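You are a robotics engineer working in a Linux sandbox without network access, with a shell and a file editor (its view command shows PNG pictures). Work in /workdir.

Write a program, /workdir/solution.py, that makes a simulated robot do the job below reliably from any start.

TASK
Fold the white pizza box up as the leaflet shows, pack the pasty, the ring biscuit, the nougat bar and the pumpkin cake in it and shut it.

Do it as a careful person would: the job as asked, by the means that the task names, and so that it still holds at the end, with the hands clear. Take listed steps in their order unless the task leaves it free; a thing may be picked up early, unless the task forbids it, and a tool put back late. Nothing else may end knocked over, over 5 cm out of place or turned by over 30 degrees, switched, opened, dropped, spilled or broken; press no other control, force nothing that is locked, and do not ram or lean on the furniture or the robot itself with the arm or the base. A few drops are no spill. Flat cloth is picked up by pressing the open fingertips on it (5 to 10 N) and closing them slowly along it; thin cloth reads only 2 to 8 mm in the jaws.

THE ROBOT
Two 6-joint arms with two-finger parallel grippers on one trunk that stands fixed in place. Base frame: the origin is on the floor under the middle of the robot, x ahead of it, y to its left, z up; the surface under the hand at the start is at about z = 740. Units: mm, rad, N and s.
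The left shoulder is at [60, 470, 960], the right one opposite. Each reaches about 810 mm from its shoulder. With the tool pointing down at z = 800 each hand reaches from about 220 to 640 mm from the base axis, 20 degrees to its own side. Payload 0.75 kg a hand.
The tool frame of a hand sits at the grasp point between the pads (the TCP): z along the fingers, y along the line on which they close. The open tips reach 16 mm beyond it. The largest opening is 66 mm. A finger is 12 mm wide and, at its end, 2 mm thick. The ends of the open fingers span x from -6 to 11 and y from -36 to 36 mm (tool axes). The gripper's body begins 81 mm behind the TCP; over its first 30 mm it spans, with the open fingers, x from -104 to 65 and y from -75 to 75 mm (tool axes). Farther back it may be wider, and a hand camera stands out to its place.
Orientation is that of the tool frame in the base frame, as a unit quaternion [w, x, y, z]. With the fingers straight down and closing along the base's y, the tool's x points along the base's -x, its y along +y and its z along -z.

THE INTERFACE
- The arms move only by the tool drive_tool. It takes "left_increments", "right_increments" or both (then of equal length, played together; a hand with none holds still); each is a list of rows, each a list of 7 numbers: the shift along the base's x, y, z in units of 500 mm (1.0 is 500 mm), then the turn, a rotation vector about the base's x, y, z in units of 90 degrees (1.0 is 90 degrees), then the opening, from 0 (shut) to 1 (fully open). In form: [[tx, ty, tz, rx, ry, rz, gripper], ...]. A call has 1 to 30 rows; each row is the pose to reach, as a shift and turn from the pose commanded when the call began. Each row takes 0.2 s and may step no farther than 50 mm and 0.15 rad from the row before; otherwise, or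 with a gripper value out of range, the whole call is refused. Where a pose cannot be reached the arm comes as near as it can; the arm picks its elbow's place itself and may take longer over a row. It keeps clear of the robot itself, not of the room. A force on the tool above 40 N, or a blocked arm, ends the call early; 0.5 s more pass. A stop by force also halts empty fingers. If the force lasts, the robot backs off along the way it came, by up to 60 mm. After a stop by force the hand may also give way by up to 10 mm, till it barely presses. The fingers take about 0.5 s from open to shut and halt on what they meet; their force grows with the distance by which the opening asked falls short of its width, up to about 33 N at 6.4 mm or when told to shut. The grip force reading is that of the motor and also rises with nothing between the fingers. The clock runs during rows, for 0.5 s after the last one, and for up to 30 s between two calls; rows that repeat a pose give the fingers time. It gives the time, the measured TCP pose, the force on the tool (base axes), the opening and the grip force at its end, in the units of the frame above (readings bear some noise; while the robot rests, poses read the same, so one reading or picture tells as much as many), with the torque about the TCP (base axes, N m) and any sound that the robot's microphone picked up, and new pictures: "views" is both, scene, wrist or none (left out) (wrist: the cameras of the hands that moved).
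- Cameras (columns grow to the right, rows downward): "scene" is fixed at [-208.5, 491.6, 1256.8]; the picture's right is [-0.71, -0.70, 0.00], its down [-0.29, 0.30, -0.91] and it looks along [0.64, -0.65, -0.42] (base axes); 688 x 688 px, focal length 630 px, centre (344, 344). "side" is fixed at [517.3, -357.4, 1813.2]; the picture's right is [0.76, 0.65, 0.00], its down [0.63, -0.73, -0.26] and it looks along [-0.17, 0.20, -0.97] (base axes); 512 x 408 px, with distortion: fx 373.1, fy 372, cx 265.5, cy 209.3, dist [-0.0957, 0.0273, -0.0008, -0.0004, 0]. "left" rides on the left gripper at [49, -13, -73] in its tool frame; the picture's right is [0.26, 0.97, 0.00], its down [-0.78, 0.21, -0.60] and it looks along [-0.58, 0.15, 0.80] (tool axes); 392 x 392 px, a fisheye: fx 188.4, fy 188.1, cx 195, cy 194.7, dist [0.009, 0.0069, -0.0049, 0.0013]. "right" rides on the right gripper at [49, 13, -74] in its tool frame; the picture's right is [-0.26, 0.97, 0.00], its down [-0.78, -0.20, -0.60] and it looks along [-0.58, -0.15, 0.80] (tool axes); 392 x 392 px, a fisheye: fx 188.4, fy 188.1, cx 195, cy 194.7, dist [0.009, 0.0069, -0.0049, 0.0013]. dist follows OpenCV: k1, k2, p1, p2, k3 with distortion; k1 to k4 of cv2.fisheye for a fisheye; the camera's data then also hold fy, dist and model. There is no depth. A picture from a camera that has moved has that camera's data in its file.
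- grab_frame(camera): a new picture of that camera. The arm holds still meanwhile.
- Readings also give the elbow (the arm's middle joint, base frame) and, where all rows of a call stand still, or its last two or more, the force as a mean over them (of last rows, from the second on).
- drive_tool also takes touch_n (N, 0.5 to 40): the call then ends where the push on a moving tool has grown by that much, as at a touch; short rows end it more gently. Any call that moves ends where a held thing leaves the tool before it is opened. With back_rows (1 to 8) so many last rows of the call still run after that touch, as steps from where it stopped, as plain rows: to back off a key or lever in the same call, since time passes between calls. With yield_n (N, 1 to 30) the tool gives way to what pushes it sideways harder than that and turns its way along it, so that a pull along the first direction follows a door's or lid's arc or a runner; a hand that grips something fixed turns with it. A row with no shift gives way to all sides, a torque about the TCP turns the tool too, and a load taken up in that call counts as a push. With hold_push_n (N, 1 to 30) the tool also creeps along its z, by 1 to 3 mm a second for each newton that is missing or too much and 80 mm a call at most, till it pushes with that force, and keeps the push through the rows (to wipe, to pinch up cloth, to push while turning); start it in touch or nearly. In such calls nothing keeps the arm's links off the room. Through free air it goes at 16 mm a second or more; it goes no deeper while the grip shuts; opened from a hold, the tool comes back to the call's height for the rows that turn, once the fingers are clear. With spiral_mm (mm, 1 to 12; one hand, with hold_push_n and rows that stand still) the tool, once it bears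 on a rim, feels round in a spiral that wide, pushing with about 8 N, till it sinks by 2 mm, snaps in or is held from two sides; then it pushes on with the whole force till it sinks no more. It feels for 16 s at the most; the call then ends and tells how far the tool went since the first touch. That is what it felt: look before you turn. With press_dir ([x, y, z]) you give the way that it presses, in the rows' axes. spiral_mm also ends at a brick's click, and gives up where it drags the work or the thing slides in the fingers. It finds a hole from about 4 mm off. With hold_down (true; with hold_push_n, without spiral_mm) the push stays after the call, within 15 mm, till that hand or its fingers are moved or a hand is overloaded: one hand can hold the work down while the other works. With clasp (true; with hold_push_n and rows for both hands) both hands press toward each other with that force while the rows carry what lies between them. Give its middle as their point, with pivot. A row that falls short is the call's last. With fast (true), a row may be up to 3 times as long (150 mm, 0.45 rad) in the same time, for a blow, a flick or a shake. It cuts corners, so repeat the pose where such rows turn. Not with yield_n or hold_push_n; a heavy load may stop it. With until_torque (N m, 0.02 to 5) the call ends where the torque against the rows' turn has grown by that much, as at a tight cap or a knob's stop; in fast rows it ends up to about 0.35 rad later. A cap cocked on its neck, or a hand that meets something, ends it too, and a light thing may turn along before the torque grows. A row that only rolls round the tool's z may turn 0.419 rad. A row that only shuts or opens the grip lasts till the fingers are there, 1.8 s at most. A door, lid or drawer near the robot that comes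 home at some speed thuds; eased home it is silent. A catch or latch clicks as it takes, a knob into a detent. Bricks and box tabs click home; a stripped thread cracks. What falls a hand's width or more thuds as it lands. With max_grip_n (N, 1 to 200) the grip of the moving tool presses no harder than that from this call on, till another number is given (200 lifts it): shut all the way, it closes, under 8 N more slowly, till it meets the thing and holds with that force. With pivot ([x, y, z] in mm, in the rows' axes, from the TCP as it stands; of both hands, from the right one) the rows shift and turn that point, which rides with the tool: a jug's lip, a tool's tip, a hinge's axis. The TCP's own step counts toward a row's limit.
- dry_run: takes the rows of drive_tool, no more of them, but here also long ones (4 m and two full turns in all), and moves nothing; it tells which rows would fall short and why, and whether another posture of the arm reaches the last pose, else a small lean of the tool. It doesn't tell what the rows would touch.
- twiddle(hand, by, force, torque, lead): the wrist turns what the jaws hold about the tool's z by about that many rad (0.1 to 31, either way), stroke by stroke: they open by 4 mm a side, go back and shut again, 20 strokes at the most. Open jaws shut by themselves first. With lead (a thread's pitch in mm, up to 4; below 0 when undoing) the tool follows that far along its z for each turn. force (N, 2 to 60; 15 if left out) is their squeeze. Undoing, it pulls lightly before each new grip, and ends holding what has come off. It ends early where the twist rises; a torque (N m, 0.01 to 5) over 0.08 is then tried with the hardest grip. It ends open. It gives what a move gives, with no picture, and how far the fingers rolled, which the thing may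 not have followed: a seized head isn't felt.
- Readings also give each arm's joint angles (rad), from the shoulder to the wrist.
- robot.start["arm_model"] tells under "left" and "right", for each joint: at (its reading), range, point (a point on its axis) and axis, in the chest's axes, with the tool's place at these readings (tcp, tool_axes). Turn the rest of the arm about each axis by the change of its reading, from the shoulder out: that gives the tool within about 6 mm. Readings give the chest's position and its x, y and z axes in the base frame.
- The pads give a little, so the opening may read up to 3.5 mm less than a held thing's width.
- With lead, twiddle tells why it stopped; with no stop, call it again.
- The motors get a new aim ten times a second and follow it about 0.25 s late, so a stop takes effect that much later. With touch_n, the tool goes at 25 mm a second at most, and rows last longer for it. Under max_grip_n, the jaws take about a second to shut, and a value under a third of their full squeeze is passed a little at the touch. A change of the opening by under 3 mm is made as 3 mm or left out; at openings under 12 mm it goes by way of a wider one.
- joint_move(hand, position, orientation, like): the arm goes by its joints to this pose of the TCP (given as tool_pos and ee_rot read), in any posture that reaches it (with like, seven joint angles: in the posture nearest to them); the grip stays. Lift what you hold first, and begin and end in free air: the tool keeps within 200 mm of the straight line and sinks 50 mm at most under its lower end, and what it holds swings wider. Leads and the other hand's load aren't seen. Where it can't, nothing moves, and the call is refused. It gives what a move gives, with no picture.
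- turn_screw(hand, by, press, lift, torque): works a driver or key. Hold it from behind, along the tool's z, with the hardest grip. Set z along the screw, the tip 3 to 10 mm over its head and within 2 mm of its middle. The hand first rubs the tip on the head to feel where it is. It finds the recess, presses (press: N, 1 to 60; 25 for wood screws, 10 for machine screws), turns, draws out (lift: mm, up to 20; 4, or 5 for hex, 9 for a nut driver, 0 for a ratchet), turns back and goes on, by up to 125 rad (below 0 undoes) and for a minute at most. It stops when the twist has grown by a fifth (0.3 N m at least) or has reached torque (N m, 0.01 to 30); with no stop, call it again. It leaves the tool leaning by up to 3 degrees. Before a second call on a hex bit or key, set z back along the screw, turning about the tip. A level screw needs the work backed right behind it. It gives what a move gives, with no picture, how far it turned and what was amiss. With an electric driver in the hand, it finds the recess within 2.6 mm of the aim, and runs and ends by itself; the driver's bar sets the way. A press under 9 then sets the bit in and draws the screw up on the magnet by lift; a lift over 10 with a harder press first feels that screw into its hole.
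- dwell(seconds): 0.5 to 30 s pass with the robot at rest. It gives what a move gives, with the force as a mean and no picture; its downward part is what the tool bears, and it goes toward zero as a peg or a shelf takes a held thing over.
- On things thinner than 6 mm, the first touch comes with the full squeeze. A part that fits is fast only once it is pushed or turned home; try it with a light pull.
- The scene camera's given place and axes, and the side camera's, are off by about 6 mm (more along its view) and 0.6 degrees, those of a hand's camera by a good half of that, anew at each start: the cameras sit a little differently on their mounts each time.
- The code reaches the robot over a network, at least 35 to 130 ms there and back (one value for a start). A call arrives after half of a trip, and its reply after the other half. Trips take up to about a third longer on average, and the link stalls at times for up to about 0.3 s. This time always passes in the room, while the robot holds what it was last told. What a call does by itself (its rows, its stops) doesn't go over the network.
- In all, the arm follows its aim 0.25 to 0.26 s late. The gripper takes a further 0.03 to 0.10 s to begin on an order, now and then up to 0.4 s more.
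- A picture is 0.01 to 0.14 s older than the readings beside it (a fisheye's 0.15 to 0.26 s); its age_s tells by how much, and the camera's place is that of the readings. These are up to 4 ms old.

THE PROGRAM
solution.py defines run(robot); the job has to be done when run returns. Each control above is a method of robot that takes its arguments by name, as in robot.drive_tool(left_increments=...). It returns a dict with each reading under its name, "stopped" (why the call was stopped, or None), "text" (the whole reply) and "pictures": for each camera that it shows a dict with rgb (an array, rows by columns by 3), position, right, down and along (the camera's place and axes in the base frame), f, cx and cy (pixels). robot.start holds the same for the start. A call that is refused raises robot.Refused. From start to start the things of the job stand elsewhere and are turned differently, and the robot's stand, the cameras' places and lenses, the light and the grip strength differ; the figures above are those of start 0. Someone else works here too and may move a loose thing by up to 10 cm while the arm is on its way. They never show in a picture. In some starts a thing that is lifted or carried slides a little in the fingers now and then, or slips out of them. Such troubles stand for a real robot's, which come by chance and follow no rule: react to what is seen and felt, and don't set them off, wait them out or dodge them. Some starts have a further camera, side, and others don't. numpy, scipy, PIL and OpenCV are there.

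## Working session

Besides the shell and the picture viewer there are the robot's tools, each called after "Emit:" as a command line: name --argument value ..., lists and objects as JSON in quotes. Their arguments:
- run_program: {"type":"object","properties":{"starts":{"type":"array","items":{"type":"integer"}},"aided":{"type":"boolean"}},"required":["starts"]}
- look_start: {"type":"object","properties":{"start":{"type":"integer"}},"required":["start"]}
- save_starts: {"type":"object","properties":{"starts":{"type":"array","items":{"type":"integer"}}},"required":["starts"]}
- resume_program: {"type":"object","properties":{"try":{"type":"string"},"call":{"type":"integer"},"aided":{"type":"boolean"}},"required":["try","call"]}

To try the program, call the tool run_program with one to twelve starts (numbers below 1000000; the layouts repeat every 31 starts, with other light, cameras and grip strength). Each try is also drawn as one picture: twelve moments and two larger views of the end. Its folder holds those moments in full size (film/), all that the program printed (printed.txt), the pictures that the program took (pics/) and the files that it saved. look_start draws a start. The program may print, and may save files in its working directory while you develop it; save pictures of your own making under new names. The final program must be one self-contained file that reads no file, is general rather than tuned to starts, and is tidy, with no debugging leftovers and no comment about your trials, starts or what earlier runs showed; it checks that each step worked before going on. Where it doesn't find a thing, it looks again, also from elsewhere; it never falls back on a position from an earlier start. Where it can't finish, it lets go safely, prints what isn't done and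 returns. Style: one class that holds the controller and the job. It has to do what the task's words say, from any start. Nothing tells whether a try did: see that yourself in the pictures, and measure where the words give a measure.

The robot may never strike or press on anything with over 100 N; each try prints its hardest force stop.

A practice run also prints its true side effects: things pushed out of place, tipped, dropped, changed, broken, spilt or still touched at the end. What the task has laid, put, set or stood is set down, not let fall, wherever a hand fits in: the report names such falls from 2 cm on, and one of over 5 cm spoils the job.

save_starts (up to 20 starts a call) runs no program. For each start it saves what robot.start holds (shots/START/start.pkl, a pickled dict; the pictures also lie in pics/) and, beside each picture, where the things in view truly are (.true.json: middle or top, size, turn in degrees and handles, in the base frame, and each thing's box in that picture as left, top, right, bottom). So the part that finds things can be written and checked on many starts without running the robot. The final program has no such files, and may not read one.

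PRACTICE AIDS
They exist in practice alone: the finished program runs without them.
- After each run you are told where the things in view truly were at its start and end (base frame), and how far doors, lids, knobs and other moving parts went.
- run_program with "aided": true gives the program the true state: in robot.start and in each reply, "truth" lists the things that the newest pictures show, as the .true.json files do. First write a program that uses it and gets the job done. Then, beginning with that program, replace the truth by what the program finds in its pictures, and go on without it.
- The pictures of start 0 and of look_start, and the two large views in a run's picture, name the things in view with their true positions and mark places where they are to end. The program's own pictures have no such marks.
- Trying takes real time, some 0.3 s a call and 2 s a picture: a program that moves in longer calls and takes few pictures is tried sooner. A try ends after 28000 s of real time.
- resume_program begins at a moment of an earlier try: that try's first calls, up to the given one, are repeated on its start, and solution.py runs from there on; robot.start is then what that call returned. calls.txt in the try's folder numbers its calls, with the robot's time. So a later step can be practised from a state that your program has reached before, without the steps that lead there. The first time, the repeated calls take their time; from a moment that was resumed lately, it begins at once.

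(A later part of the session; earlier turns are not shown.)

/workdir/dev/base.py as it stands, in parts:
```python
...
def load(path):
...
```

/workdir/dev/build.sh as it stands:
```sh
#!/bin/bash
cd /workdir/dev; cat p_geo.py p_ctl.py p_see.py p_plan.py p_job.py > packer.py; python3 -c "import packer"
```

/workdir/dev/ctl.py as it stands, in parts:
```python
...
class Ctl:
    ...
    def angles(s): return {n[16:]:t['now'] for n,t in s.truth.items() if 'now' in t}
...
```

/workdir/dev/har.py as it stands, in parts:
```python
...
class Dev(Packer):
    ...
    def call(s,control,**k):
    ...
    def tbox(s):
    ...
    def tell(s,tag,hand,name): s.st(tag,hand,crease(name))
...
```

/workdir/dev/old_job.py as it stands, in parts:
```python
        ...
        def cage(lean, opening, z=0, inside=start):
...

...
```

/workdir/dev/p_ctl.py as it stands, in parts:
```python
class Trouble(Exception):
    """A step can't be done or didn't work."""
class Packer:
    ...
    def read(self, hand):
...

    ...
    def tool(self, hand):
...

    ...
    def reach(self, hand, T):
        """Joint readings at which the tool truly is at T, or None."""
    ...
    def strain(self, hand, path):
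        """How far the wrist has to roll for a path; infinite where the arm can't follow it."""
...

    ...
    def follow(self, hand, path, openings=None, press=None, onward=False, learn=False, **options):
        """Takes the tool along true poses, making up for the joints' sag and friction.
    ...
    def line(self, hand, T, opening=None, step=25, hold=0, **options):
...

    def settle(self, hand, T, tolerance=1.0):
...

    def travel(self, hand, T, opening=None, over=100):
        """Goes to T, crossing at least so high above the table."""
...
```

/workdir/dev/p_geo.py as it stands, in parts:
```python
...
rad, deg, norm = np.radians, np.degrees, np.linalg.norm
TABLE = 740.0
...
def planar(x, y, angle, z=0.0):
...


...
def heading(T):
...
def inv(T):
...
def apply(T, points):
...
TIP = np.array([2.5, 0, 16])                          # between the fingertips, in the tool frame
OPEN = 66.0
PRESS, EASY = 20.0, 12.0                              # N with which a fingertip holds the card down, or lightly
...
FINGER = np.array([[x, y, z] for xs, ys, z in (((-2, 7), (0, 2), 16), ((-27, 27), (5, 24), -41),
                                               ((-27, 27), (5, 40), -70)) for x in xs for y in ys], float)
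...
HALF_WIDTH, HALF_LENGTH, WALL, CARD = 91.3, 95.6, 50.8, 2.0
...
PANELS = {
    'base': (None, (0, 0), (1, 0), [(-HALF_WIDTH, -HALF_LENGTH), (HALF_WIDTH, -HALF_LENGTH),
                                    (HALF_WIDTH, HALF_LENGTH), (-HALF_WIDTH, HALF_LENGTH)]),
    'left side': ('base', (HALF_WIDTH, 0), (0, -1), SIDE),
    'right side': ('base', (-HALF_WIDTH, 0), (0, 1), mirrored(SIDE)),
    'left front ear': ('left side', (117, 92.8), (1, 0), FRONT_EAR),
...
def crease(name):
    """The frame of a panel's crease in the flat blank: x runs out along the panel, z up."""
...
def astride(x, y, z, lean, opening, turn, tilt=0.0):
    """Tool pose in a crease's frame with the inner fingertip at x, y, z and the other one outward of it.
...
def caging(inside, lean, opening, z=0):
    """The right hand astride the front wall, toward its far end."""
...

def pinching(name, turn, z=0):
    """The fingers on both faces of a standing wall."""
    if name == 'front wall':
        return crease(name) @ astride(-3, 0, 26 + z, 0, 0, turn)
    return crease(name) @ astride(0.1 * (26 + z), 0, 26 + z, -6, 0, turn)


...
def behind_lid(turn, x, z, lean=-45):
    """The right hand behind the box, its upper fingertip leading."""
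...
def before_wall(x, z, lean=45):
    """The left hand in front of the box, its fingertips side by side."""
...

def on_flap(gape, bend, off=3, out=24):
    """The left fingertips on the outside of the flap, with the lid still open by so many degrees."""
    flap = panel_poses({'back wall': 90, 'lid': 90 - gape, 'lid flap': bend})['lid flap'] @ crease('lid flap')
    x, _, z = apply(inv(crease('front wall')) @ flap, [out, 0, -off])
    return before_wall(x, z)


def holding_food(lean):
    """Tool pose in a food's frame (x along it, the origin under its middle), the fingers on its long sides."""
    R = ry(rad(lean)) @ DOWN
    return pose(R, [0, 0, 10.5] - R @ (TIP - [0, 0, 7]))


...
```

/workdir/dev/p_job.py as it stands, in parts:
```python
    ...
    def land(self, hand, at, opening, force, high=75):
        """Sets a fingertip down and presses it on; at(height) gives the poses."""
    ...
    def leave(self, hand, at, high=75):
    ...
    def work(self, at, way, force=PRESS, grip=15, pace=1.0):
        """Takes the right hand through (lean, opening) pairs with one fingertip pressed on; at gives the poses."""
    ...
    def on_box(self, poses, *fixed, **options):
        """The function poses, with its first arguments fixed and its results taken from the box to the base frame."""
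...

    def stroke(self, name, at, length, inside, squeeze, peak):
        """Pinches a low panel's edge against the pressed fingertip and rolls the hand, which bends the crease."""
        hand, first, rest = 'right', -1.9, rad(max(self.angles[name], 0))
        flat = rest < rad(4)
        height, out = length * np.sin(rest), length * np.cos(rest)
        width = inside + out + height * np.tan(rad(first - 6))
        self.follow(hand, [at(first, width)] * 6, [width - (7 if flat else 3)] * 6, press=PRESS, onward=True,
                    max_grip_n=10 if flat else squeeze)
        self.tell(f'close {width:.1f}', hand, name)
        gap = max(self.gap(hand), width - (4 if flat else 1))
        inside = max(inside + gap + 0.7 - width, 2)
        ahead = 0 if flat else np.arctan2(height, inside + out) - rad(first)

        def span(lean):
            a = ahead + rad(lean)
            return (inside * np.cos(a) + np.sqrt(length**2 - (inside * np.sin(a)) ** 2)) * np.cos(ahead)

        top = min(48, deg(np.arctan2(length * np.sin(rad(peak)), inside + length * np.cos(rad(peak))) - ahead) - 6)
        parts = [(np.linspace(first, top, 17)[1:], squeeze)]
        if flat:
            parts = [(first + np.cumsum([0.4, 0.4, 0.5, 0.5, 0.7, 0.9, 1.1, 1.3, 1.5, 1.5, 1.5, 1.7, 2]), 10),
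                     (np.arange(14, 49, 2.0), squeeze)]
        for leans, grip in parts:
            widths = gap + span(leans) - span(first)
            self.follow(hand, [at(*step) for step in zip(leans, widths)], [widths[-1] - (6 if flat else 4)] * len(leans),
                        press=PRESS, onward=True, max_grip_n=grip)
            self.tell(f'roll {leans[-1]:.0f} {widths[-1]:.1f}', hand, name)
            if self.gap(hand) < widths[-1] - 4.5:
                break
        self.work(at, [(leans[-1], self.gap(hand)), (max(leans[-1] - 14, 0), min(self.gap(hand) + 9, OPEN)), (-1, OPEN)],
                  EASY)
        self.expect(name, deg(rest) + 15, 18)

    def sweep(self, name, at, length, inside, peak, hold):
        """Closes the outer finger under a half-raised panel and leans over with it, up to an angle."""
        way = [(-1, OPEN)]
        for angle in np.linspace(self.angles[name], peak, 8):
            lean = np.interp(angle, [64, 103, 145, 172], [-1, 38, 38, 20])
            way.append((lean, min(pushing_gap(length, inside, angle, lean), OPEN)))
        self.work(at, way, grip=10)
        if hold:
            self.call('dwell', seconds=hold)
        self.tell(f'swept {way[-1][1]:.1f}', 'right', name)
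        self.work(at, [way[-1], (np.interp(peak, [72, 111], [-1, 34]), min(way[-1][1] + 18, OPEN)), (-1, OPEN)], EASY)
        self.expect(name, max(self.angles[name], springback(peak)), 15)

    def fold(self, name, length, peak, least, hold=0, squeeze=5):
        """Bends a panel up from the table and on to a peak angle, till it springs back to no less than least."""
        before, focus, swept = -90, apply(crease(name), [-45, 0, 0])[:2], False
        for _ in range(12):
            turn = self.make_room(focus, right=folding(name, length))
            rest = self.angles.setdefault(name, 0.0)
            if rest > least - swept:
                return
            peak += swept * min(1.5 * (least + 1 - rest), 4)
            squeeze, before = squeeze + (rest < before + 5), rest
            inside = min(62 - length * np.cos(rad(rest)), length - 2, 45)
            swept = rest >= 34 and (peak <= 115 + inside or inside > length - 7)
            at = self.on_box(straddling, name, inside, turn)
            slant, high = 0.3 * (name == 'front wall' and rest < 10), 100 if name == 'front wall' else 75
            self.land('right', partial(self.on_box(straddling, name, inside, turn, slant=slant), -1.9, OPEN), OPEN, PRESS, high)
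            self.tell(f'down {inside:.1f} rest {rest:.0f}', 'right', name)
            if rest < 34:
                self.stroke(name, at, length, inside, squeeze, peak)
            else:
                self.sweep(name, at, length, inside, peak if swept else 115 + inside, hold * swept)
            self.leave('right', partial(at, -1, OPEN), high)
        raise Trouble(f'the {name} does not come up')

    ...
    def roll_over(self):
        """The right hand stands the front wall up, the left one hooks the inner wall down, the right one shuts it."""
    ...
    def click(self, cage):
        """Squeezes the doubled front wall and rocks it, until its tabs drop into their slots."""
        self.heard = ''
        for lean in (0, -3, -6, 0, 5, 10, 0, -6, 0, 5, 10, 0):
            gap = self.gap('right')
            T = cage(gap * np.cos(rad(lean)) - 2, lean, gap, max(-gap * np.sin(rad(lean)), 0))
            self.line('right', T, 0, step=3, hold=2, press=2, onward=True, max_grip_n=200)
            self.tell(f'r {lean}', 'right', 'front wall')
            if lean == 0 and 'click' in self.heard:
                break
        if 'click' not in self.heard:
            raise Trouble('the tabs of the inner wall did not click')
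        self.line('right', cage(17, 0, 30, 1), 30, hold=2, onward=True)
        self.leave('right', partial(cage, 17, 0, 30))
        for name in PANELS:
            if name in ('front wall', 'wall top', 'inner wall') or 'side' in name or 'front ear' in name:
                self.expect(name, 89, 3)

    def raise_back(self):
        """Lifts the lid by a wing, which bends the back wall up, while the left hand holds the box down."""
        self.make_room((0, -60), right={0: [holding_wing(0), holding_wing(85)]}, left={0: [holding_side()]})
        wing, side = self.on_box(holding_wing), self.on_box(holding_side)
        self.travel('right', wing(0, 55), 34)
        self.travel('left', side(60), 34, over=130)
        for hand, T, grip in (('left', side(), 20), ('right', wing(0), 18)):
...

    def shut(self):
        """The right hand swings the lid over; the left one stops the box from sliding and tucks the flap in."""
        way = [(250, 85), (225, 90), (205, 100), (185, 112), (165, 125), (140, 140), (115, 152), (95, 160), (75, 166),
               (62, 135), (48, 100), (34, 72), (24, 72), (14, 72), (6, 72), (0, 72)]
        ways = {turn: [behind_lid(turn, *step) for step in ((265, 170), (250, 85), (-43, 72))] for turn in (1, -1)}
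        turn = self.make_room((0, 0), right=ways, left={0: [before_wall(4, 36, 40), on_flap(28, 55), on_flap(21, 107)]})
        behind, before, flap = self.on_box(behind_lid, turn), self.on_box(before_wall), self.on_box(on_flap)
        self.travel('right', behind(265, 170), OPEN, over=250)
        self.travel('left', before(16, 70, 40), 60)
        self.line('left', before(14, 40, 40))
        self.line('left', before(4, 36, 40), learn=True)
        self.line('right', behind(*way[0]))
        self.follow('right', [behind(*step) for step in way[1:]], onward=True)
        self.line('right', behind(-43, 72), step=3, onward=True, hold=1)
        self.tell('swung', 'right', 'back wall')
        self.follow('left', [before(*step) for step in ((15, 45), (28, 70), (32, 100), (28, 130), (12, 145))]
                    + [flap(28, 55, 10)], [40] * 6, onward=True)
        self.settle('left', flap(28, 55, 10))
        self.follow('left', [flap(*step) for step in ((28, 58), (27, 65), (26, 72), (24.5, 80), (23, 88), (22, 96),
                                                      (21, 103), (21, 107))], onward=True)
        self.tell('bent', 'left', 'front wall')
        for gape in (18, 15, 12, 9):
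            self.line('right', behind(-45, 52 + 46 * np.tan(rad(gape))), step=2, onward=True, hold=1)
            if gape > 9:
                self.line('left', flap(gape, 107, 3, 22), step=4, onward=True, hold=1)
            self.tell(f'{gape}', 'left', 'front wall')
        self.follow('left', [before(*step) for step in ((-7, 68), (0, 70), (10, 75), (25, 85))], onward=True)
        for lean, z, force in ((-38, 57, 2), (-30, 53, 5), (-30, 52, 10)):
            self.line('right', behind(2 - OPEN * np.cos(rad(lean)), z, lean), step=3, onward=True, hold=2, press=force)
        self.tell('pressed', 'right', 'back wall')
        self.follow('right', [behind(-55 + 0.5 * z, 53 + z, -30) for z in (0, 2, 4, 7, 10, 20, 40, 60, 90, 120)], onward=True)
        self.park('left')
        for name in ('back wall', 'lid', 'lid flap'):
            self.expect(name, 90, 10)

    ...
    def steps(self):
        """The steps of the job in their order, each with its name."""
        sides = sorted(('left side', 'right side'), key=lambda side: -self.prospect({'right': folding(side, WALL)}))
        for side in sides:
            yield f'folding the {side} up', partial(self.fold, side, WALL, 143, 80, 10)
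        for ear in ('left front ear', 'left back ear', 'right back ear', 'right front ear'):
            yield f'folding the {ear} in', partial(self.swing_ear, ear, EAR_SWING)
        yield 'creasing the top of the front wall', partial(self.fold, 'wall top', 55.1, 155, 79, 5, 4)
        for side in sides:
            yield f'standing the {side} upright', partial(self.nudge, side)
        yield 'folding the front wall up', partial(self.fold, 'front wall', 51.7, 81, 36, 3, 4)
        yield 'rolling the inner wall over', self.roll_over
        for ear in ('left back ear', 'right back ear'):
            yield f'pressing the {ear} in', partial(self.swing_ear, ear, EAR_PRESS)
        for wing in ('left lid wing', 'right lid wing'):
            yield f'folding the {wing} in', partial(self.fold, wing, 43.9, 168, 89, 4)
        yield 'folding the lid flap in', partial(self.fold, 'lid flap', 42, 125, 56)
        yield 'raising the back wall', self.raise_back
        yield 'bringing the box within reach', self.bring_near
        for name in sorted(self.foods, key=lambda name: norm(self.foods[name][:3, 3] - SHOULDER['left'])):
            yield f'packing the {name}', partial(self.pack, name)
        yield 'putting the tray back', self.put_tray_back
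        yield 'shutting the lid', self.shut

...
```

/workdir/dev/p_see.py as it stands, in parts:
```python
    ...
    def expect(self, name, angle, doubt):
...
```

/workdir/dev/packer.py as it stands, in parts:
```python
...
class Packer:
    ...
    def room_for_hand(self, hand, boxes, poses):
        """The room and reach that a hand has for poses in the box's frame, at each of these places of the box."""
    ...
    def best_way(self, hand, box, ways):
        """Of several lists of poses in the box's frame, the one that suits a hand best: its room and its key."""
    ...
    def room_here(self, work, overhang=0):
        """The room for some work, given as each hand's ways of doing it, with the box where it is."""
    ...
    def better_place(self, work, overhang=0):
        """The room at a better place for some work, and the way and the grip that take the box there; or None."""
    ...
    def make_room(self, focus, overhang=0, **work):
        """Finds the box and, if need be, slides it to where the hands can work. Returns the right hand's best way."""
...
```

```bash
cd /workdir/dev; python3 - <<'E'
import re
s=open('p_geo.py').read()
s=s.replace('''def pinching(name, turn, z=0):''','''def scooping(x, z):
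    """The left hand leaning outward beside the right one, its lower fingertip so far beyond the wall top's crease."""
    return crease('wall top') @ astride(x, 50, z, -40, -OPEN, 1, 15)


def pinching(name, turn, z=0):''')
a=s.index('def on_flap(');b=s.index('def holding_food')
s=s[:a]+s[b:]
open('p_geo.py','w').write(s)

s=open('p_job.py').read()
s=s.replace('''    def stroke(self, name, at, length, inside, squeeze, peak):
        """Pinches a low panel's edge against the pressed fingertip and rolls the hand, which bends the crease."""''','''    def stroke(self, name, at, length, inside, squeeze, peak):
        """Pinches a low panel's edge against the pressed fingertip and rolls the hand, which bends the crease.

        Returns the lean and the opening that the hand ends with.
        """''')
s=s.replace('''                     (np.arange(14, 49, 2.0), squeeze)]
''','''                     (np.arange(14, 49, 2.0), squeeze)][:1 + (peak > 30)]
''')
s=s.replace('''        self.work(at, [(leans[-1], self.gap(hand)), (max(leans[-1] - 14, 0), min(self.gap(hand) + 9, OPEN)), (-1, OPEN)],
                  EASY)
        self.expect(name, deg(rest) + 15, 18)
''','''        self.expect(name, deg(rest) + 15, 18)
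        return leans[-1], self.gap(hand)

    def pry(self):
        """Breaks the outer wall's top crease and spares the inner one next to it.

        The right hand only lifts the edge a little and holds the card down; a finger of the left one raises it.
        """
        name = 'wall top'
        for _ in range(5):
            self.make_room((0, 100), right={0: [caging(-44, lean, OPEN) for lean in (-2, 12)]},
                           left={0: [scooping(*step) for step in ((75, 45), (42, 6), (3, 44))]})
            rest = self.angles.setdefault(name, 0.0)
            if rest > 24:
                return
            inside = 62 - 55.1 * np.cos(rad(rest))
            at, scoop = self.on_box(caging, inside - WALL), self.on_box(scooping)
            self.travel('left', scoop(80, 60), OPEN)
            self.land('right', partial(at, -1.9, OPEN), OPEN, PRESS)
            self.line('left', scoop(66, 18), learn=True)
            self.settle('left', scoop(63, 14))
            lean, gap = self.stroke(name, at, 55.1, inside, 8, 26) if rest < 15 else (0, OPEN)
            self.follow('left', [scoop(*step) for step in ((60, 9), (56, 6), (51, 5), (46, 5), (43, 6), (42, 9))], press=0)
            self.tell('under', 'left', name)
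            self.work(at, [(lean, gap), (lean, OPEN)], EASY)
            for x, z in ((40, 17), (38, 24), (31, 32), (22, 38), (11, 42), (3, 44)):
                self.line('left', scoop(x, z), step=3, press=0, onward=True)
                self.tell(f'scoop {x} {z}', 'left', name)
            self.call('dwell', seconds=2)
            self.follow('left', [scoop(*step) for step in ((15, 42), (32, 38), (50, 34), (68, 40), (85, 80), (95, 130))],
                        onward=True)
            self.work(at, [(lean, OPEN), (-1, OPEN)], EASY)
            self.leave('right', partial(at, -1, OPEN))
            self.expect(name, 38, 18)
        raise Trouble(f'the {name} does not come up')
''')
s=s.replace('''                self.stroke(name, at, length, inside, squeeze, peak)
''','''                lean, gap = self.stroke(name, at, length, inside, squeeze, peak)
                self.work(at, [(lean, gap), (max(lean - 14, 0), min(gap + 9, OPEN)), (-1, OPEN)], EASY)
''')
a=s.index('        self.heard = \'\'\n        for lean in (0, -3');b=s.index("        self.line('right', cage(17, 0, 30, 1)")
s=s[:a]+'''        for lean in (0, -3, -6, 0, None, 0, 5, 10, 0, None, 0, -6, 0, None, 0, -9, 0, 7, 0, None):
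            gap = self.gap('right')
            if lean is None:
                self.line('right', cage(gap + 5, 0, gap + 8), gap + 8, step=2, hold=3, press=2, onward=True)
            else:
                T = cage(gap * np.cos(rad(lean)) - 2, lean, gap, max(-gap * np.sin(rad(lean)), 0))
                self.line('right', T, 0, step=3, hold=2, press=2, onward=True, max_grip_n=200)
            self.tell(f'r {lean}', 'right', 'front wall')
            if not lean and 'click' in self.heard:
                break
'''+s[b:]
s=s.replace('''        self.leave('right', partial(cage, 17, 0, 30))
        for name in PANELS:
            if name in ('front wall', 'wall top', 'inner wall') or 'side' in name or 'front ear' in name:
                self.expect(name, 89, 3)
''','''        self.leave('right', partial(cage, 17, 0, 30))

    def lock_front(self):
        if 'click' not in self.heard:
            self.roll_over()
        if 'click' not in self.heard:
            raise Trouble('the tabs of the inner wall did not click')
        for name in PANELS:
            if name in ('front wall', 'wall top', 'inner wall') or 'side' in name or 'front ear' in name:
                self.expect(name, 89.5, 1)
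''')
s=s.replace("yield 'rolling the inner wall over', self.roll_over","yield 'rolling the inner wall over', self.lock_front")
s=s.replace("        yield 'creasing the top of the front wall',","        yield 'prying the top of the front wall up', self.pry\n        yield 'creasing the top of the front wall',")
s=s.replace("('left front ear', 'left back ear', 'right back ear', 'right front ear')","('left front ear', 'left back ear', 'right front ear', 'right back ear')")
s=s.replace("partial(self.fold, 'lid flap', 42, 125, 56)","partial(self.fold, 'lid flap', 42, 170, 91, 8)")
a=s.index('    def shut(self):');b=s.index("        for lean, z, force in ((-38, 57, 2)")
s=s[:a]+'''    def shut(self):
        """The right hand swings the lid over; the left one stops the box from sliding, then guides the flap in."""
        way = [(250, 85, -45), (225, 90, -45), (205, 100, -45), (185, 112, -45), (165, 125, -47), (140, 140, -50),
               (115, 152, -54), (95, 160, -58), (75, 166, -60), (62, 135, -60), (48, 100, -60), (34, 72, -58),
               (24, 72, -54), (14, 72, -50), (6, 72, -47), (0, 72, -45)]
        ways = {turn: [behind_lid(turn, *step) for step in ((265, 170), *way[::4], way[10], (-43, 72))] for turn in (1, -1)}
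        turn = self.make_room((0, 0), right=ways, left={0: [before_wall(4, 36, 40), before_wall(-9, 57)]})
        behind, before = self.on_box(behind_lid, turn), self.on_box(before_wall)
        self.travel('right', behind(265, 170), OPEN, over=250)
        self.travel('left', before(16, 70, 40), 60)
        self.line('left', before(14, 40, 40))
        self.line('left', before(4, 36, 40), learn=True)
        self.line('right', behind(*way[0]))
        self.expect('back wall', 60, 30)
        self.expect('lid', 40, 30)
        self.follow('right', [behind(*step) for step in way[1:]], onward=True)
        self.line('right', behind(-43, 73), step=3, onward=True, hold=1)
        self.tell('swung', 'right', 'back wall')
        self.follow('left', [before(*step) for step in ((14, 42), (16, 60), (8, 68), (-2, 66), (-8, 61))], [40] * 5, onward=True)
        self.line('left', before(-9, 58), learn=True)
        self.tell('ramp', 'left', 'front wall')
        for z in range(69, 48, -3):
            self.line('right', behind(-45, z), step=1.5, onward=True, hold=1, press=0)
            self.tell(f'{z}', 'right', 'back wall')
            if apply(inv(self.box) @ self.tool('right'), [TIP + [0, side * OPEN / 2, 0] for side in (1, -1)])[:, 2].max() < 59.5:
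                break
        self.follow('left', [before(*step) for step in ((-6, 59), (0, 62), (10, 70), (25, 85))], onward=True)
        self.tell('left away', 'left', 'front wall')
'''+s[b:]
open('p_job.py','w').write(s)
E
./build.sh; cat t17.py; cat > t19.py <<'E'
from har import *
import pickle
class R: start={}; Refused=Exception
for run in ('093_start22','093_start8','093_start5','093_start30','093_start11'):
    S=pickle.load(open(f'../runs/{run}/states.pkl','rb')); ks=sorted(S)
    c=Dev(R,(run,ks[6])); c.box=c.tbox()
    w=dict(right={0: [caging(-44, lean, OPEN) for lean in (-2, 12)]},left={0: [scooping(*step) for step in ((75, 45), (42, 6), (3, 44))]})
    b=c.better_place(w); print(run,c.box[:2,3],round(heading(c.box)),c.room_here(w),b and b[0])
    way = [(250, 85, -45), (225, 90, -45), (205, 100, -45), (185, 112, -45), (165, 125, -47), (140, 140, -50),(115, 152, -54), (95, 160, -58), (75, 166, -60), (62, 135, -60), (48, 100, -60), (34, 72, -58),(24, 72, -54), (14, 72, -50), (6, 72, -47), (0, 72, -45)]
    ways = {turn: [behind_lid(turn, *step) for step in ((265, 170), *way[::4], way[10], (-43, 72))] for turn in (1, -1)}
    for box in ((400,-196,5),(314,-41,10),(350,-300,0),(340,-88,10)):
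        print('  ',box,c.best_way('right',planar(*box,TABLE),ways),c.best_way('left',planar(*box,TABLE),{0: [before_wall(4, 36, 40), before_wall(-9, 57)]}))
# hand-hand clearance
from scipy.spatial import ConvexHull
def solid(T,gap):
    P=[]
    for side in (1,-1):
        f=FINGER*[1,side,1]+[0,side*gap/2,0]; P.append(np.linspace(f[:-4],f[4:],12).reshape(-1,3))
    for lo,hi in (((-30,-75,-100),(30,75,-70)),((30,-25,-110),(65,25,-72)),((-104,-22,-128),(-30,22,-100)),((-45,-45,-220),(45,45,-100))):
        P.append(np.array(list(product(*[np.linspace(a,b,9) for a,b in zip(lo,hi)]))))
    return apply(T,np.vstack(P))
from scipy.spatial import cKDTree
for lean in (-2,12):
  for z in (0,75):
    r=cKDTree(solid(caging(-44,lean,OPEN,z),66))
    print(lean,z,[round(r.query(solid(scooping(*s),66))[0].min()) for s in ((80,60),(63,14),(42,6),(31,32),(3,44),(95,130))])
print(solid(scooping(42,6),66)[:,2].min(), apply(inv(crease('wall top'))@scooping(42,6),[TIP+[0,33,0],TIP-[0,33,0],[-104,0,-128]]))
E
python3 t19.py
```

```text
import sys,pickle; sys.path.insert(0,'/workdir/dev')
from har import *
class R: start={}
c=Dev(R,('092_start17',364));c.box=c.tbox();c.angles.update({k:v for k,v in c.tangles().items() if abs(v)>.5})
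print(c.box[:2,3],heading(c.box),c.edge,c.leaflet[:2,3],heading(c.leaflet),c.truth['box leaflet'],{k:round(v) for k,v in c.angles.items()})
name='left side'
ways = {turn: [straddling(name, 32, turn, lean, 50) for lean in (-2, 16, 24, 32)] for turn in (1, -1)}
print(c.room_here({'right':ways}),c.room_for_box(c.box[None],0),c.best_way('right',c.box,ways))
for w in('left side','right side'):
    for t in(1,-1): print(w,t,c.best_way('right',c.box,{0:[pinching(w,c.angles[w],t)]}))
print(c.better_place({'right':ways}))
093_start22 [ 399.9 -198.6] 4 -inf 14.607599735154375
   (400, -196, 5) (np.float64(108.01713950918484), 1) (np.float64(45.93198906564392), 0)
   (314, -41, 10) (np.float64(77.48512787527719), 1) (np.float64(17.893241743970222), 0)
   (350, -300, 0) (np.float64(96.5), 1) (-inf, None)
   (340, -88, 10) (np.float64(89.08336782183302), 1) (np.float64(13.779554140235332), 0)
093_start8 [ 414.3 -198.3] -17 -inf 14.607599735154375
   (400, -196, 5) (np.float64(105.6146604798542), 1) (np.float64(45.93198906564392), 0)
   (314, -41, 10) (np.float64(77.48512787527719), 1) (np.float64(17.893241743970222), 0)
   (350, -300, 0) (np.float64(96.5), 1) (-inf, None)
   (340, -88, 10) (np.float64(89.08336782183302), 1) (np.float64(13.779554140235332), 0)
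093_start5 [ 439.6 -284.9] -17 -inf 14.607599735154375
   (400, -196, 5) (np.float64(108.01713950918484), 1) (np.float64(45.93198906564392), 0)
   (314, -41, 10) (np.float64(77.48512787527719), 1) (np.float64(17.893241743970222), 0)
   (350, -300, 0) (np.float64(96.5), 1) (-inf, None)
   (340, -88, 10) (np.float64(89.08336782183302), 1) (np.float64(13.779554140235332), 0)
093_start30 [ 386.  -252.4] -5 -inf 13.978065906543929
   (400, -196, 5) (np.float64(48.556921165883196), 1) (np.float64(45.93198906564392), 0)
   (314, -41, 10) (np.float64(77.48512787527719), 1) (np.float64(17.893241743970222), 0)
   (350, -300, 0) (np.float64(96.5), 1) (-inf, None)
   (340, -88, 10) (np.float64(52.19755758090416), 1) (np.float64(13.779554140235332), 0)
093_start11 [ 400.6 -290.4] -2 13.274960280673126 17.897951253346125
   (400, -196, 5) (np.float64(72.21140917750472), 1) (np.float64(45.93198906564392), 0)
   (314, -41, 10) (np.float64(77.48512787527719), 1) (np.float64(17.893241743970222), 0)
   (350, -300, 0) (np.float64(96.5), 1) (-inf, None)
   (340, -88, 10) (np.float64(89.08336782183302), 1) (np.float64(13.779554140235332), 0)
-2 0 [24, 19, 2, 9, 3, 36]
-2 75 [29, 36, 26, 3, 0, 36]
12 0 [38, 33, 23, 19, 12, 56]
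12 75 [37, 42, 43, 26, 3, 41]
3.593543991008964 [[ -8.6  61.   47. ]
 [ 42.   50.    6. ]
 [109.3 186.9 105.5]]
```

```bash
cd /workdir/dev; cat > t19.py <<'E'
from har import *
import pickle
class R: start={}; Refused=Exception
run='093_start22';S=pickle.load(open(f'../runs/{run}/states.pkl','rb')); ks=sorted(S)
c=Dev(R,(run,ks[6])); c.box=c.tbox()
def solid(T,gap):
    P=[]
    for side in (1,-1):
        f=FINGER*[1,side,1]+[0,side*gap/2,0]; P.append(np.linspace(f[:-4],f[4:],12).reshape(-1,3))
    for lo,hi in (((-30,-75,-100),(30,75,-70)),((30,-25,-110),(65,25,-72)),((-104,-22,-128),(-30,22,-100)),((-45,-45,-220),(45,45,-100))):
        P.append(np.array(list(product(*[np.linspace(a,b,9) for a,b in zip(lo,hi)]))))
    return apply(T,np.vstack(P))
from scipy.spatial import cKDTree
K=crease('wall top')
for yr,yl,tilt,ln,yaw in ((-45,50,15,-40,0),(-22,70,15,-40,0),(-22,70,25,-40,0),(-22,60,28,-40,0),(-22,70,5,-40,0),(-22,70,15,-40,20),(-22,70,15,-40,-20),(-22,70,0,-40,20),(-22,70,0,-40,30),(-22,70,0,-48,30),(-22,70,-10,-40,40)):
    sc=lambda x,z:K@planar(x,yl,yaw)@astride(0,0,z,ln,-OPEN,1,tilt)
    out=[]
    for lean in (0,12):
        r=cKDTree(solid(K@astride(-7,yr,2,lean,66,-1),66)); out.append([round(r.query(solid(sc(*s),66))[0].min()) for s in ((80,60),(63,14),(42,6),(31,32),(3,44))])
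    ps=[sc(*s) for s in ((75,45),(42,6),(3,44))]
    print(yr,yl,tilt,ln,yaw,out,[[round(float(v),2) for v in (c.reach('left',planar(*b,TABLE)@ps[1])[4],c.room_for_hand('left',planar(*b,TABLE)[None],ps)[0])] if c.reach('left',planar(*b,TABLE)@ps[1]) is not None else None for b in ((400,-200,3),(400,-260,0),(350,-200,-10))])
E
python3 t19.py
```

```text
-45 50 15 -40 0 [[29, 20, 3, 11, 3], [38, 33, 23, 19, 13]] [[0.14, -11.07], [0.22, 0.1], [0.33, 17.09]]
-22 70 15 -40 0 [[27, 17, 3, 10, 3], [35, 30, 20, 16, 10]] [[0.12, -14.23], [0.18, -5.77], [0.31, -0.94]]
-22 70 25 -40 0 [[43, 30, 17, 19, 9], [43, 46, 33, 31, 20]] [[0.19, -31.26], [0.06, -26.24], [0.27, -24.16]]
-22 60 28 -40 0 [[36, 29, 14, 17, 8], [36, 40, 31, 29, 19]] [[0.23, -25.61], [0.1, -19.61], [0.28, -18.58]]
-22 70 5 -40 0 [[19, 7, 2, 1, 1], [25, 11, 11, 4, 2]] [[0.29, 8.67], [0.38, 22.67], [0.47, 22.81]]
-22 70 15 -40 20 [[18, 20, 14, 18, 12], [18, 20, 20, 19, 20]] [[0.22, -26.29], [0.25, -14.99], None]
-22 70 15 -40 -20 [[17, 8, 1, 2, 1], [37, 15, 10, 5, 2]] [[0.41, 13.29], [0.48, 26.91], [0.59, 25.69]]
-22 70 0 -40 20 [[3, 1, 1, 1, 1], [8, 3, 1, 1, 2]] [[0.1, -17.78], [0.24, 1.9], None]
-22 70 0 -40 30 [[2, 1, 1, 0, 4], [7, 8, 2, 1, 1]] [[0.11, -18.13], [0.22, -1.32], None]
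-22 70 0 -48 30 [[3, 1, 1, 2, 6], [14, 14, 2, 1, 1]] [[0.23, -14.35], [0.1, -20.2], [0.28, -12.2]]
-22 70 -10 -40 40 [[2, 2, 1, 1, 1], [11, 9, 6, 0, 1]] [[0.06, -25.64], [0.18, -6.78], None]
```

```bash
cd /workdir/dev; python3 - <<'E'
s=open('t19.py').read()
a=s.index('for yr,yl')
open('t19.py','w').write(s[:a]+'''
for t in (1,-1): print(t,apply(astride(-7,-22,2,0,66,t),[-104,0,-115]))
for tr,tl,yr,yl,tilt,ln,yaw in ((-1,1,-45,50,15,-40,0),(1,1,-22,70,5,-40,0),(1,1,-22,70,0,-40,0),(1,-1,-22,70,5,-40,0),(-1,-1,-22,70,5,-40,0),(1,1,-22,70,10,-30,0),(-1,1,-22,70,15,-30,0),(-1,1,-45,60,15,-30,0),(-1,1,-45,60,15,-33,0),(-1,1,-45,70,12,-33,0),(1,1,-22,70,5,-33,0)):
    sc=lambda x,z:K@planar(x,yl,yaw)@astride(0,0,z,ln,-OPEN,tl,tilt)
    out=[]
    for lean in (0,12):
        P=solid(K@astride(-7,yr,2,lean,66,tr),66);r=cKDTree(P); out.append([round(r.query(solid(sc(*s),66))[0].min()) for s in ((80,60),(63,14),(42,6),(31,32),(3,44))])
    d,i=r.query(solid(sc(3,44),66))
    ps=[sc(*s) for s in ((75,45),(42,6),(3,44))]
    print(tr,tl,yr,yl,tilt,ln,out,apply(inv(K),P[i[d.argmin()]]),[[round(float(v),2) for v in (c.reach('left',planar(*b,TABLE)@ps[1])[4],c.room_for_hand('left',planar(*b,TABLE)[None],ps)[0])] if c.reach('left',planar(*b,TABLE)@ps[1]) is not None else None for b in ((400,-200,3),(400,-260,0),(350,-200,-10))],c.strain('right',[planar(400,-200,3,TABLE)@K@astride(-7,yr,2,0,66,tr)]).round(1))
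''')
E
python3 t19.py
```

```text
1 [ 26.   84.5 133. ]
-1 [  26.  -128.5  133. ]
-1 1 -45 50 15 -40 [[29, 20, 3, 11, 3], [38, 33, 23, 19, 13]] [ 23.5  17.5 137.3] [[0.14, -11.07], [0.22, 0.1], [0.33, 17.09]] 0.8
1 1 -22 70 5 -40 [[2, 1, 0, 0, 1], [13, 6, 0, 0, 0]] [ 19.  66. 144.] [[0.29, 8.67], [0.38, 22.67], [0.47, 22.81]] 2.3
1 1 -22 70 0 -40 [[2, 2, 1, 1, 0], [13, 2, 1, 1, 1]] [-17.2  47.5 129.2] [None, [0.48, 36.5], [0.56, 33.53]] 2.3
1 -1 -22 70 5 -40 [[2, 2, 0, 1, 1], [13, 10, 1, 2, 1]] [-13.2  47.5 137.2] [[0.3, 12.06], [0.39, 25.84], [0.48, 39.07]] 2.3
-1 -1 -22 70 5 -40 [[17, 8, 2, 1, 0], [23, 10, 1, 8, 2]] [ 35.8 -24.5 175.7] [[0.3, 12.06], [0.39, 25.84], [0.48, 39.07]] 0.8
1 1 -22 70 10 -30 [[1, 1, 0, 1, 0], [4, 1, 1, 1, 1]] [ 12.9  38.2 146.3] [[0.32, 7.17], [0.48, 19.36], [0.38, 13.53]] 2.3
-1 1 -22 70 15 -30 [[17, 6, 2, 5, 7], [32, 20, 9, 11, 7]] [ 23.5  40.5 137.3] [[0.25, -10.41], [0.4, 2.43], [0.26, -5.82]] 0.8
-1 1 -45 60 15 -30 [[29, 12, 7, 9, 10], [44, 32, 13, 14, 10]] [ 23.5  17.5 137.3] [[0.26, -0.43], [0.42, 12.43], [0.29, 4.02]] 0.8
-1 1 -45 60 15 -33 [[31, 15, 8, 9, 8], [46, 34, 18, 17, 11]] [ 23.5  17.5 137.3] [[0.18, -5.97], [0.34, 13.32], None] 0.8
-1 1 -45 70 12 -33 [[34, 18, 12, 12, 9], [52, 37, 19, 18, 13]] [ 23.5  17.5 137.3] [[0.22, -4.73], [0.37, 8.47], None] 0.8
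1 1 -22 70 5 -33 [[2, 0, 1, 1, 0], [7, 1, 1, 1, 0]] [ 12.9  29.  146.3] [[0.35, 15.26], [0.5, 27.74], None] 2.3
```

```bash
cd /workdir/dev; python3 - <<'E'
s=open('p_geo.py').read()
s=s.replace('''def scooping(x, z):''','''def steadying(inside, lean, opening, z=0):
    """The right hand astride the inner wall, between its tabs."""
    return crease('wall top') @ astride(-inside, -22, CARD + z, lean, opening, -1)


def scooping(x, z):''').replace("astride(x, 50, z, -40, -OPEN, 1, 15)","astride(x, 72, z, -38, -OPEN, 1, 15)")
open('p_geo.py','w').write(s)
s=open('p_job.py').read()
s=s.replace("[caging(-44, lean, OPEN) for lean in (-2, 12)]","[steadying(7, lean, OPEN) for lean in (-2, 17)]")
s=s.replace("self.on_box(caging, inside - WALL)","self.on_box(steadying, inside)")
s=s.replace('''            self.travel('left', scoop(80, 60), OPEN)
            self.land('right', partial(at, -1.9, OPEN), OPEN, PRESS)
            self.line('left', scoop(66, 18), learn=True)
            self.settle('left', scoop(63, 14))
            lean, gap = self.stroke(name, at, 55.1, inside, 8, 26) if rest < 15 else (0, OPEN)
            self.follow('left', [scoop(*step) for step in ((60, 9), (56, 6), (51, 5), (46, 5), (43, 6), (42, 9))], press=0)
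            self.tell('under', 'left', name)
            self.work(at, [(lean, gap), (lean, OPEN)], EASY)
''','''            self.land('right', partial(at, -1.9, OPEN), OPEN, PRESS)
            self.travel('left', scoop(95, 70), OPEN)
            self.line('left', scoop(68, 19), learn=True)
            self.settle('left', scoop(65, 15))
            grip = self.stroke(name, at, 55.1, inside, 8, 26) if rest < 15 else (-1.9, OPEN)
            if grip[0] < 8:
                self.work(at, [grip, (12, grip[1])])
            self.follow('left', [scoop(*step) for step in ((60, 9), (56, 6), (51, 5), (46, 5), (43, 6), (42, 9))], press=0)
            self.tell('under', 'left', name)
            self.work(at, [(max(grip[0], 12), grip[1]), (13, OPEN), (17, OPEN)], EASY)
''')
s=s.replace("self.work(at, [(lean, OPEN), (-1, OPEN)], EASY)","self.work(at, [(17, OPEN), (-1, OPEN)], EASY)")
s=s.replace("((15, 42), (32, 38), (50, 34), (68, 40), (85, 80), (95, 130))","((15, 42), (32, 38), (50, 34), (70, 40), (95, 80), (120, 130))")
open('p_job.py','w').write(s)
E
./build.sh; sed -n '/def pry/,/^    def sweep/p' p_job.py | head -40; cat > t19.py <<'E'
from har import *
import pickle,glob
class R: start={}; Refused=Exception
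for run in sorted(glob.glob('../runs/093*'))+sorted(glob.glob('../runs/092*')):
    run=run.split('/')[-1];S=pickle.load(open(f'../runs/{run}/states.pkl','rb')); ks=sorted(S)
    if len(ks)<7: continue
    c=Dev(R,(run,ks[6])); c.box=c.tbox();c.packed=set()
    w=dict(right={0: [steadying(7, lean, OPEN) for lean in (-2, 17)]},left={0: [scooping(*step) for step in ((75, 45), (42, 6), (3, 44))]})
    b=c.better_place(w); print(run,c.box[:2,3],round(heading(c.box)),round(c.room_here(w),1),b and (round(b[0]),b[1][-1][:2,3],round(heading(b[1][-1]))))
E
python3 t19.py
```

```text
    def pry(self):
        """Breaks the outer wall's top crease and spares the inner one next to it.

        The right hand only lifts the edge a little and holds the card down; a finger of the left one raises it.
        """
        name = 'wall top'
        for _ in range(5):
            self.make_room((0, 100), right={0: [steadying(7, lean, OPEN) for lean in (-2, 17)]},
                           left={0: [scooping(*step) for step in ((75, 45), (42, 6), (3, 44))]})
            rest = self.angles.setdefault(name, 0.0)
            if rest > 24:
                return
            inside = 62 - 55.1 * np.cos(rad(rest))
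            at, scoop = self.on_box(steadying, inside), self.on_box(scooping)
            self.land('right', partial(at, -1.9, OPEN), OPEN, PRESS)
            self.travel('left', scoop(95, 70), OPEN)
            self.line('left', scoop(68, 19), learn=True)
            self.settle('left', scoop(65, 15))
            grip = self.stroke(name, at, 55.1, inside, 8, 26) if rest < 15 else (-1.9, OPEN)
            if grip[0] < 8:
                self.work(at, [grip, (12, grip[1])])
            self.follow('left', [scoop(*step) for step in ((60, 9), (56, 6), (51, 5), (46, 5), (43, 6), (42, 9))], press=0)
            self.tell('under', 'left', name)
            self.work(at, [(max(grip[0], 12), grip[1]), (13, OPEN), (17, OPEN)], EASY)
            for x, z in ((40, 17), (38, 24), (31, 32), (22, 38), (11, 42), (3, 44)):
                self.line('left', scoop(x, z), step=3, press=0, onward=True)
                self.tell(f'scoop {x} {z}', 'left', name)
            self.call('dwell', seconds=2)
            self.follow('left', [scoop(*step) for step in ((15, 42), (32, 38), (50, 34), (70, 40), (95, 80), (120, 130))],
                        onward=True)
            self.work(at, [(17, OPEN), (-1, OPEN)], EASY)
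            self.leave('right', partial(at, -1, OPEN))
            self.expect(name, 38, 18)
        raise Trouble(f'the {name} does not come up')

    def sweep(self, name, at, length, inside, peak, hold):
093_start1 [ 390.3 -203.8] -9 -inf (14, array([ 400., -280.]), -5)
093_start11 [ 400.6 -290.4] -2 11.5 (15, array([ 410., -292.]), -2)
093_start17 [ 397.  -187.1] -13 -inf (21, array([ 380., -280.]), -10)
093_start22 [ 399.9 -198.6] 4 -inf (14, array([ 410., -268.]), -5)
093_start30 [ 386.  -252.4] -5 -inf (14, array([ 390., -292.]), -5)
093_start5 [ 439.6 -284.9] -17 -inf (15, array([ 450., -268.]), 0)
093_start8 [ 414.3 -198.3] -17 -inf (15, array([ 370., -208.]), -15)
092_start1 [ 390.5 -212.1] -6 -inf (15, array([ 400., -280.]), -6)
092_start11 [ 400.2 -281.8] -5 13.4 (16, array([ 400., -292.]), -5)
092_start17 [ 399.8 -200.9] -4 -inf (21, array([ 380., -280.]), -10)
092_start3 [ 432.3 -279.1] -3 19.9 None
092_start30 [ 397.  -254.9] -10 -inf (14, array([ 390., -292.]), -5)
```

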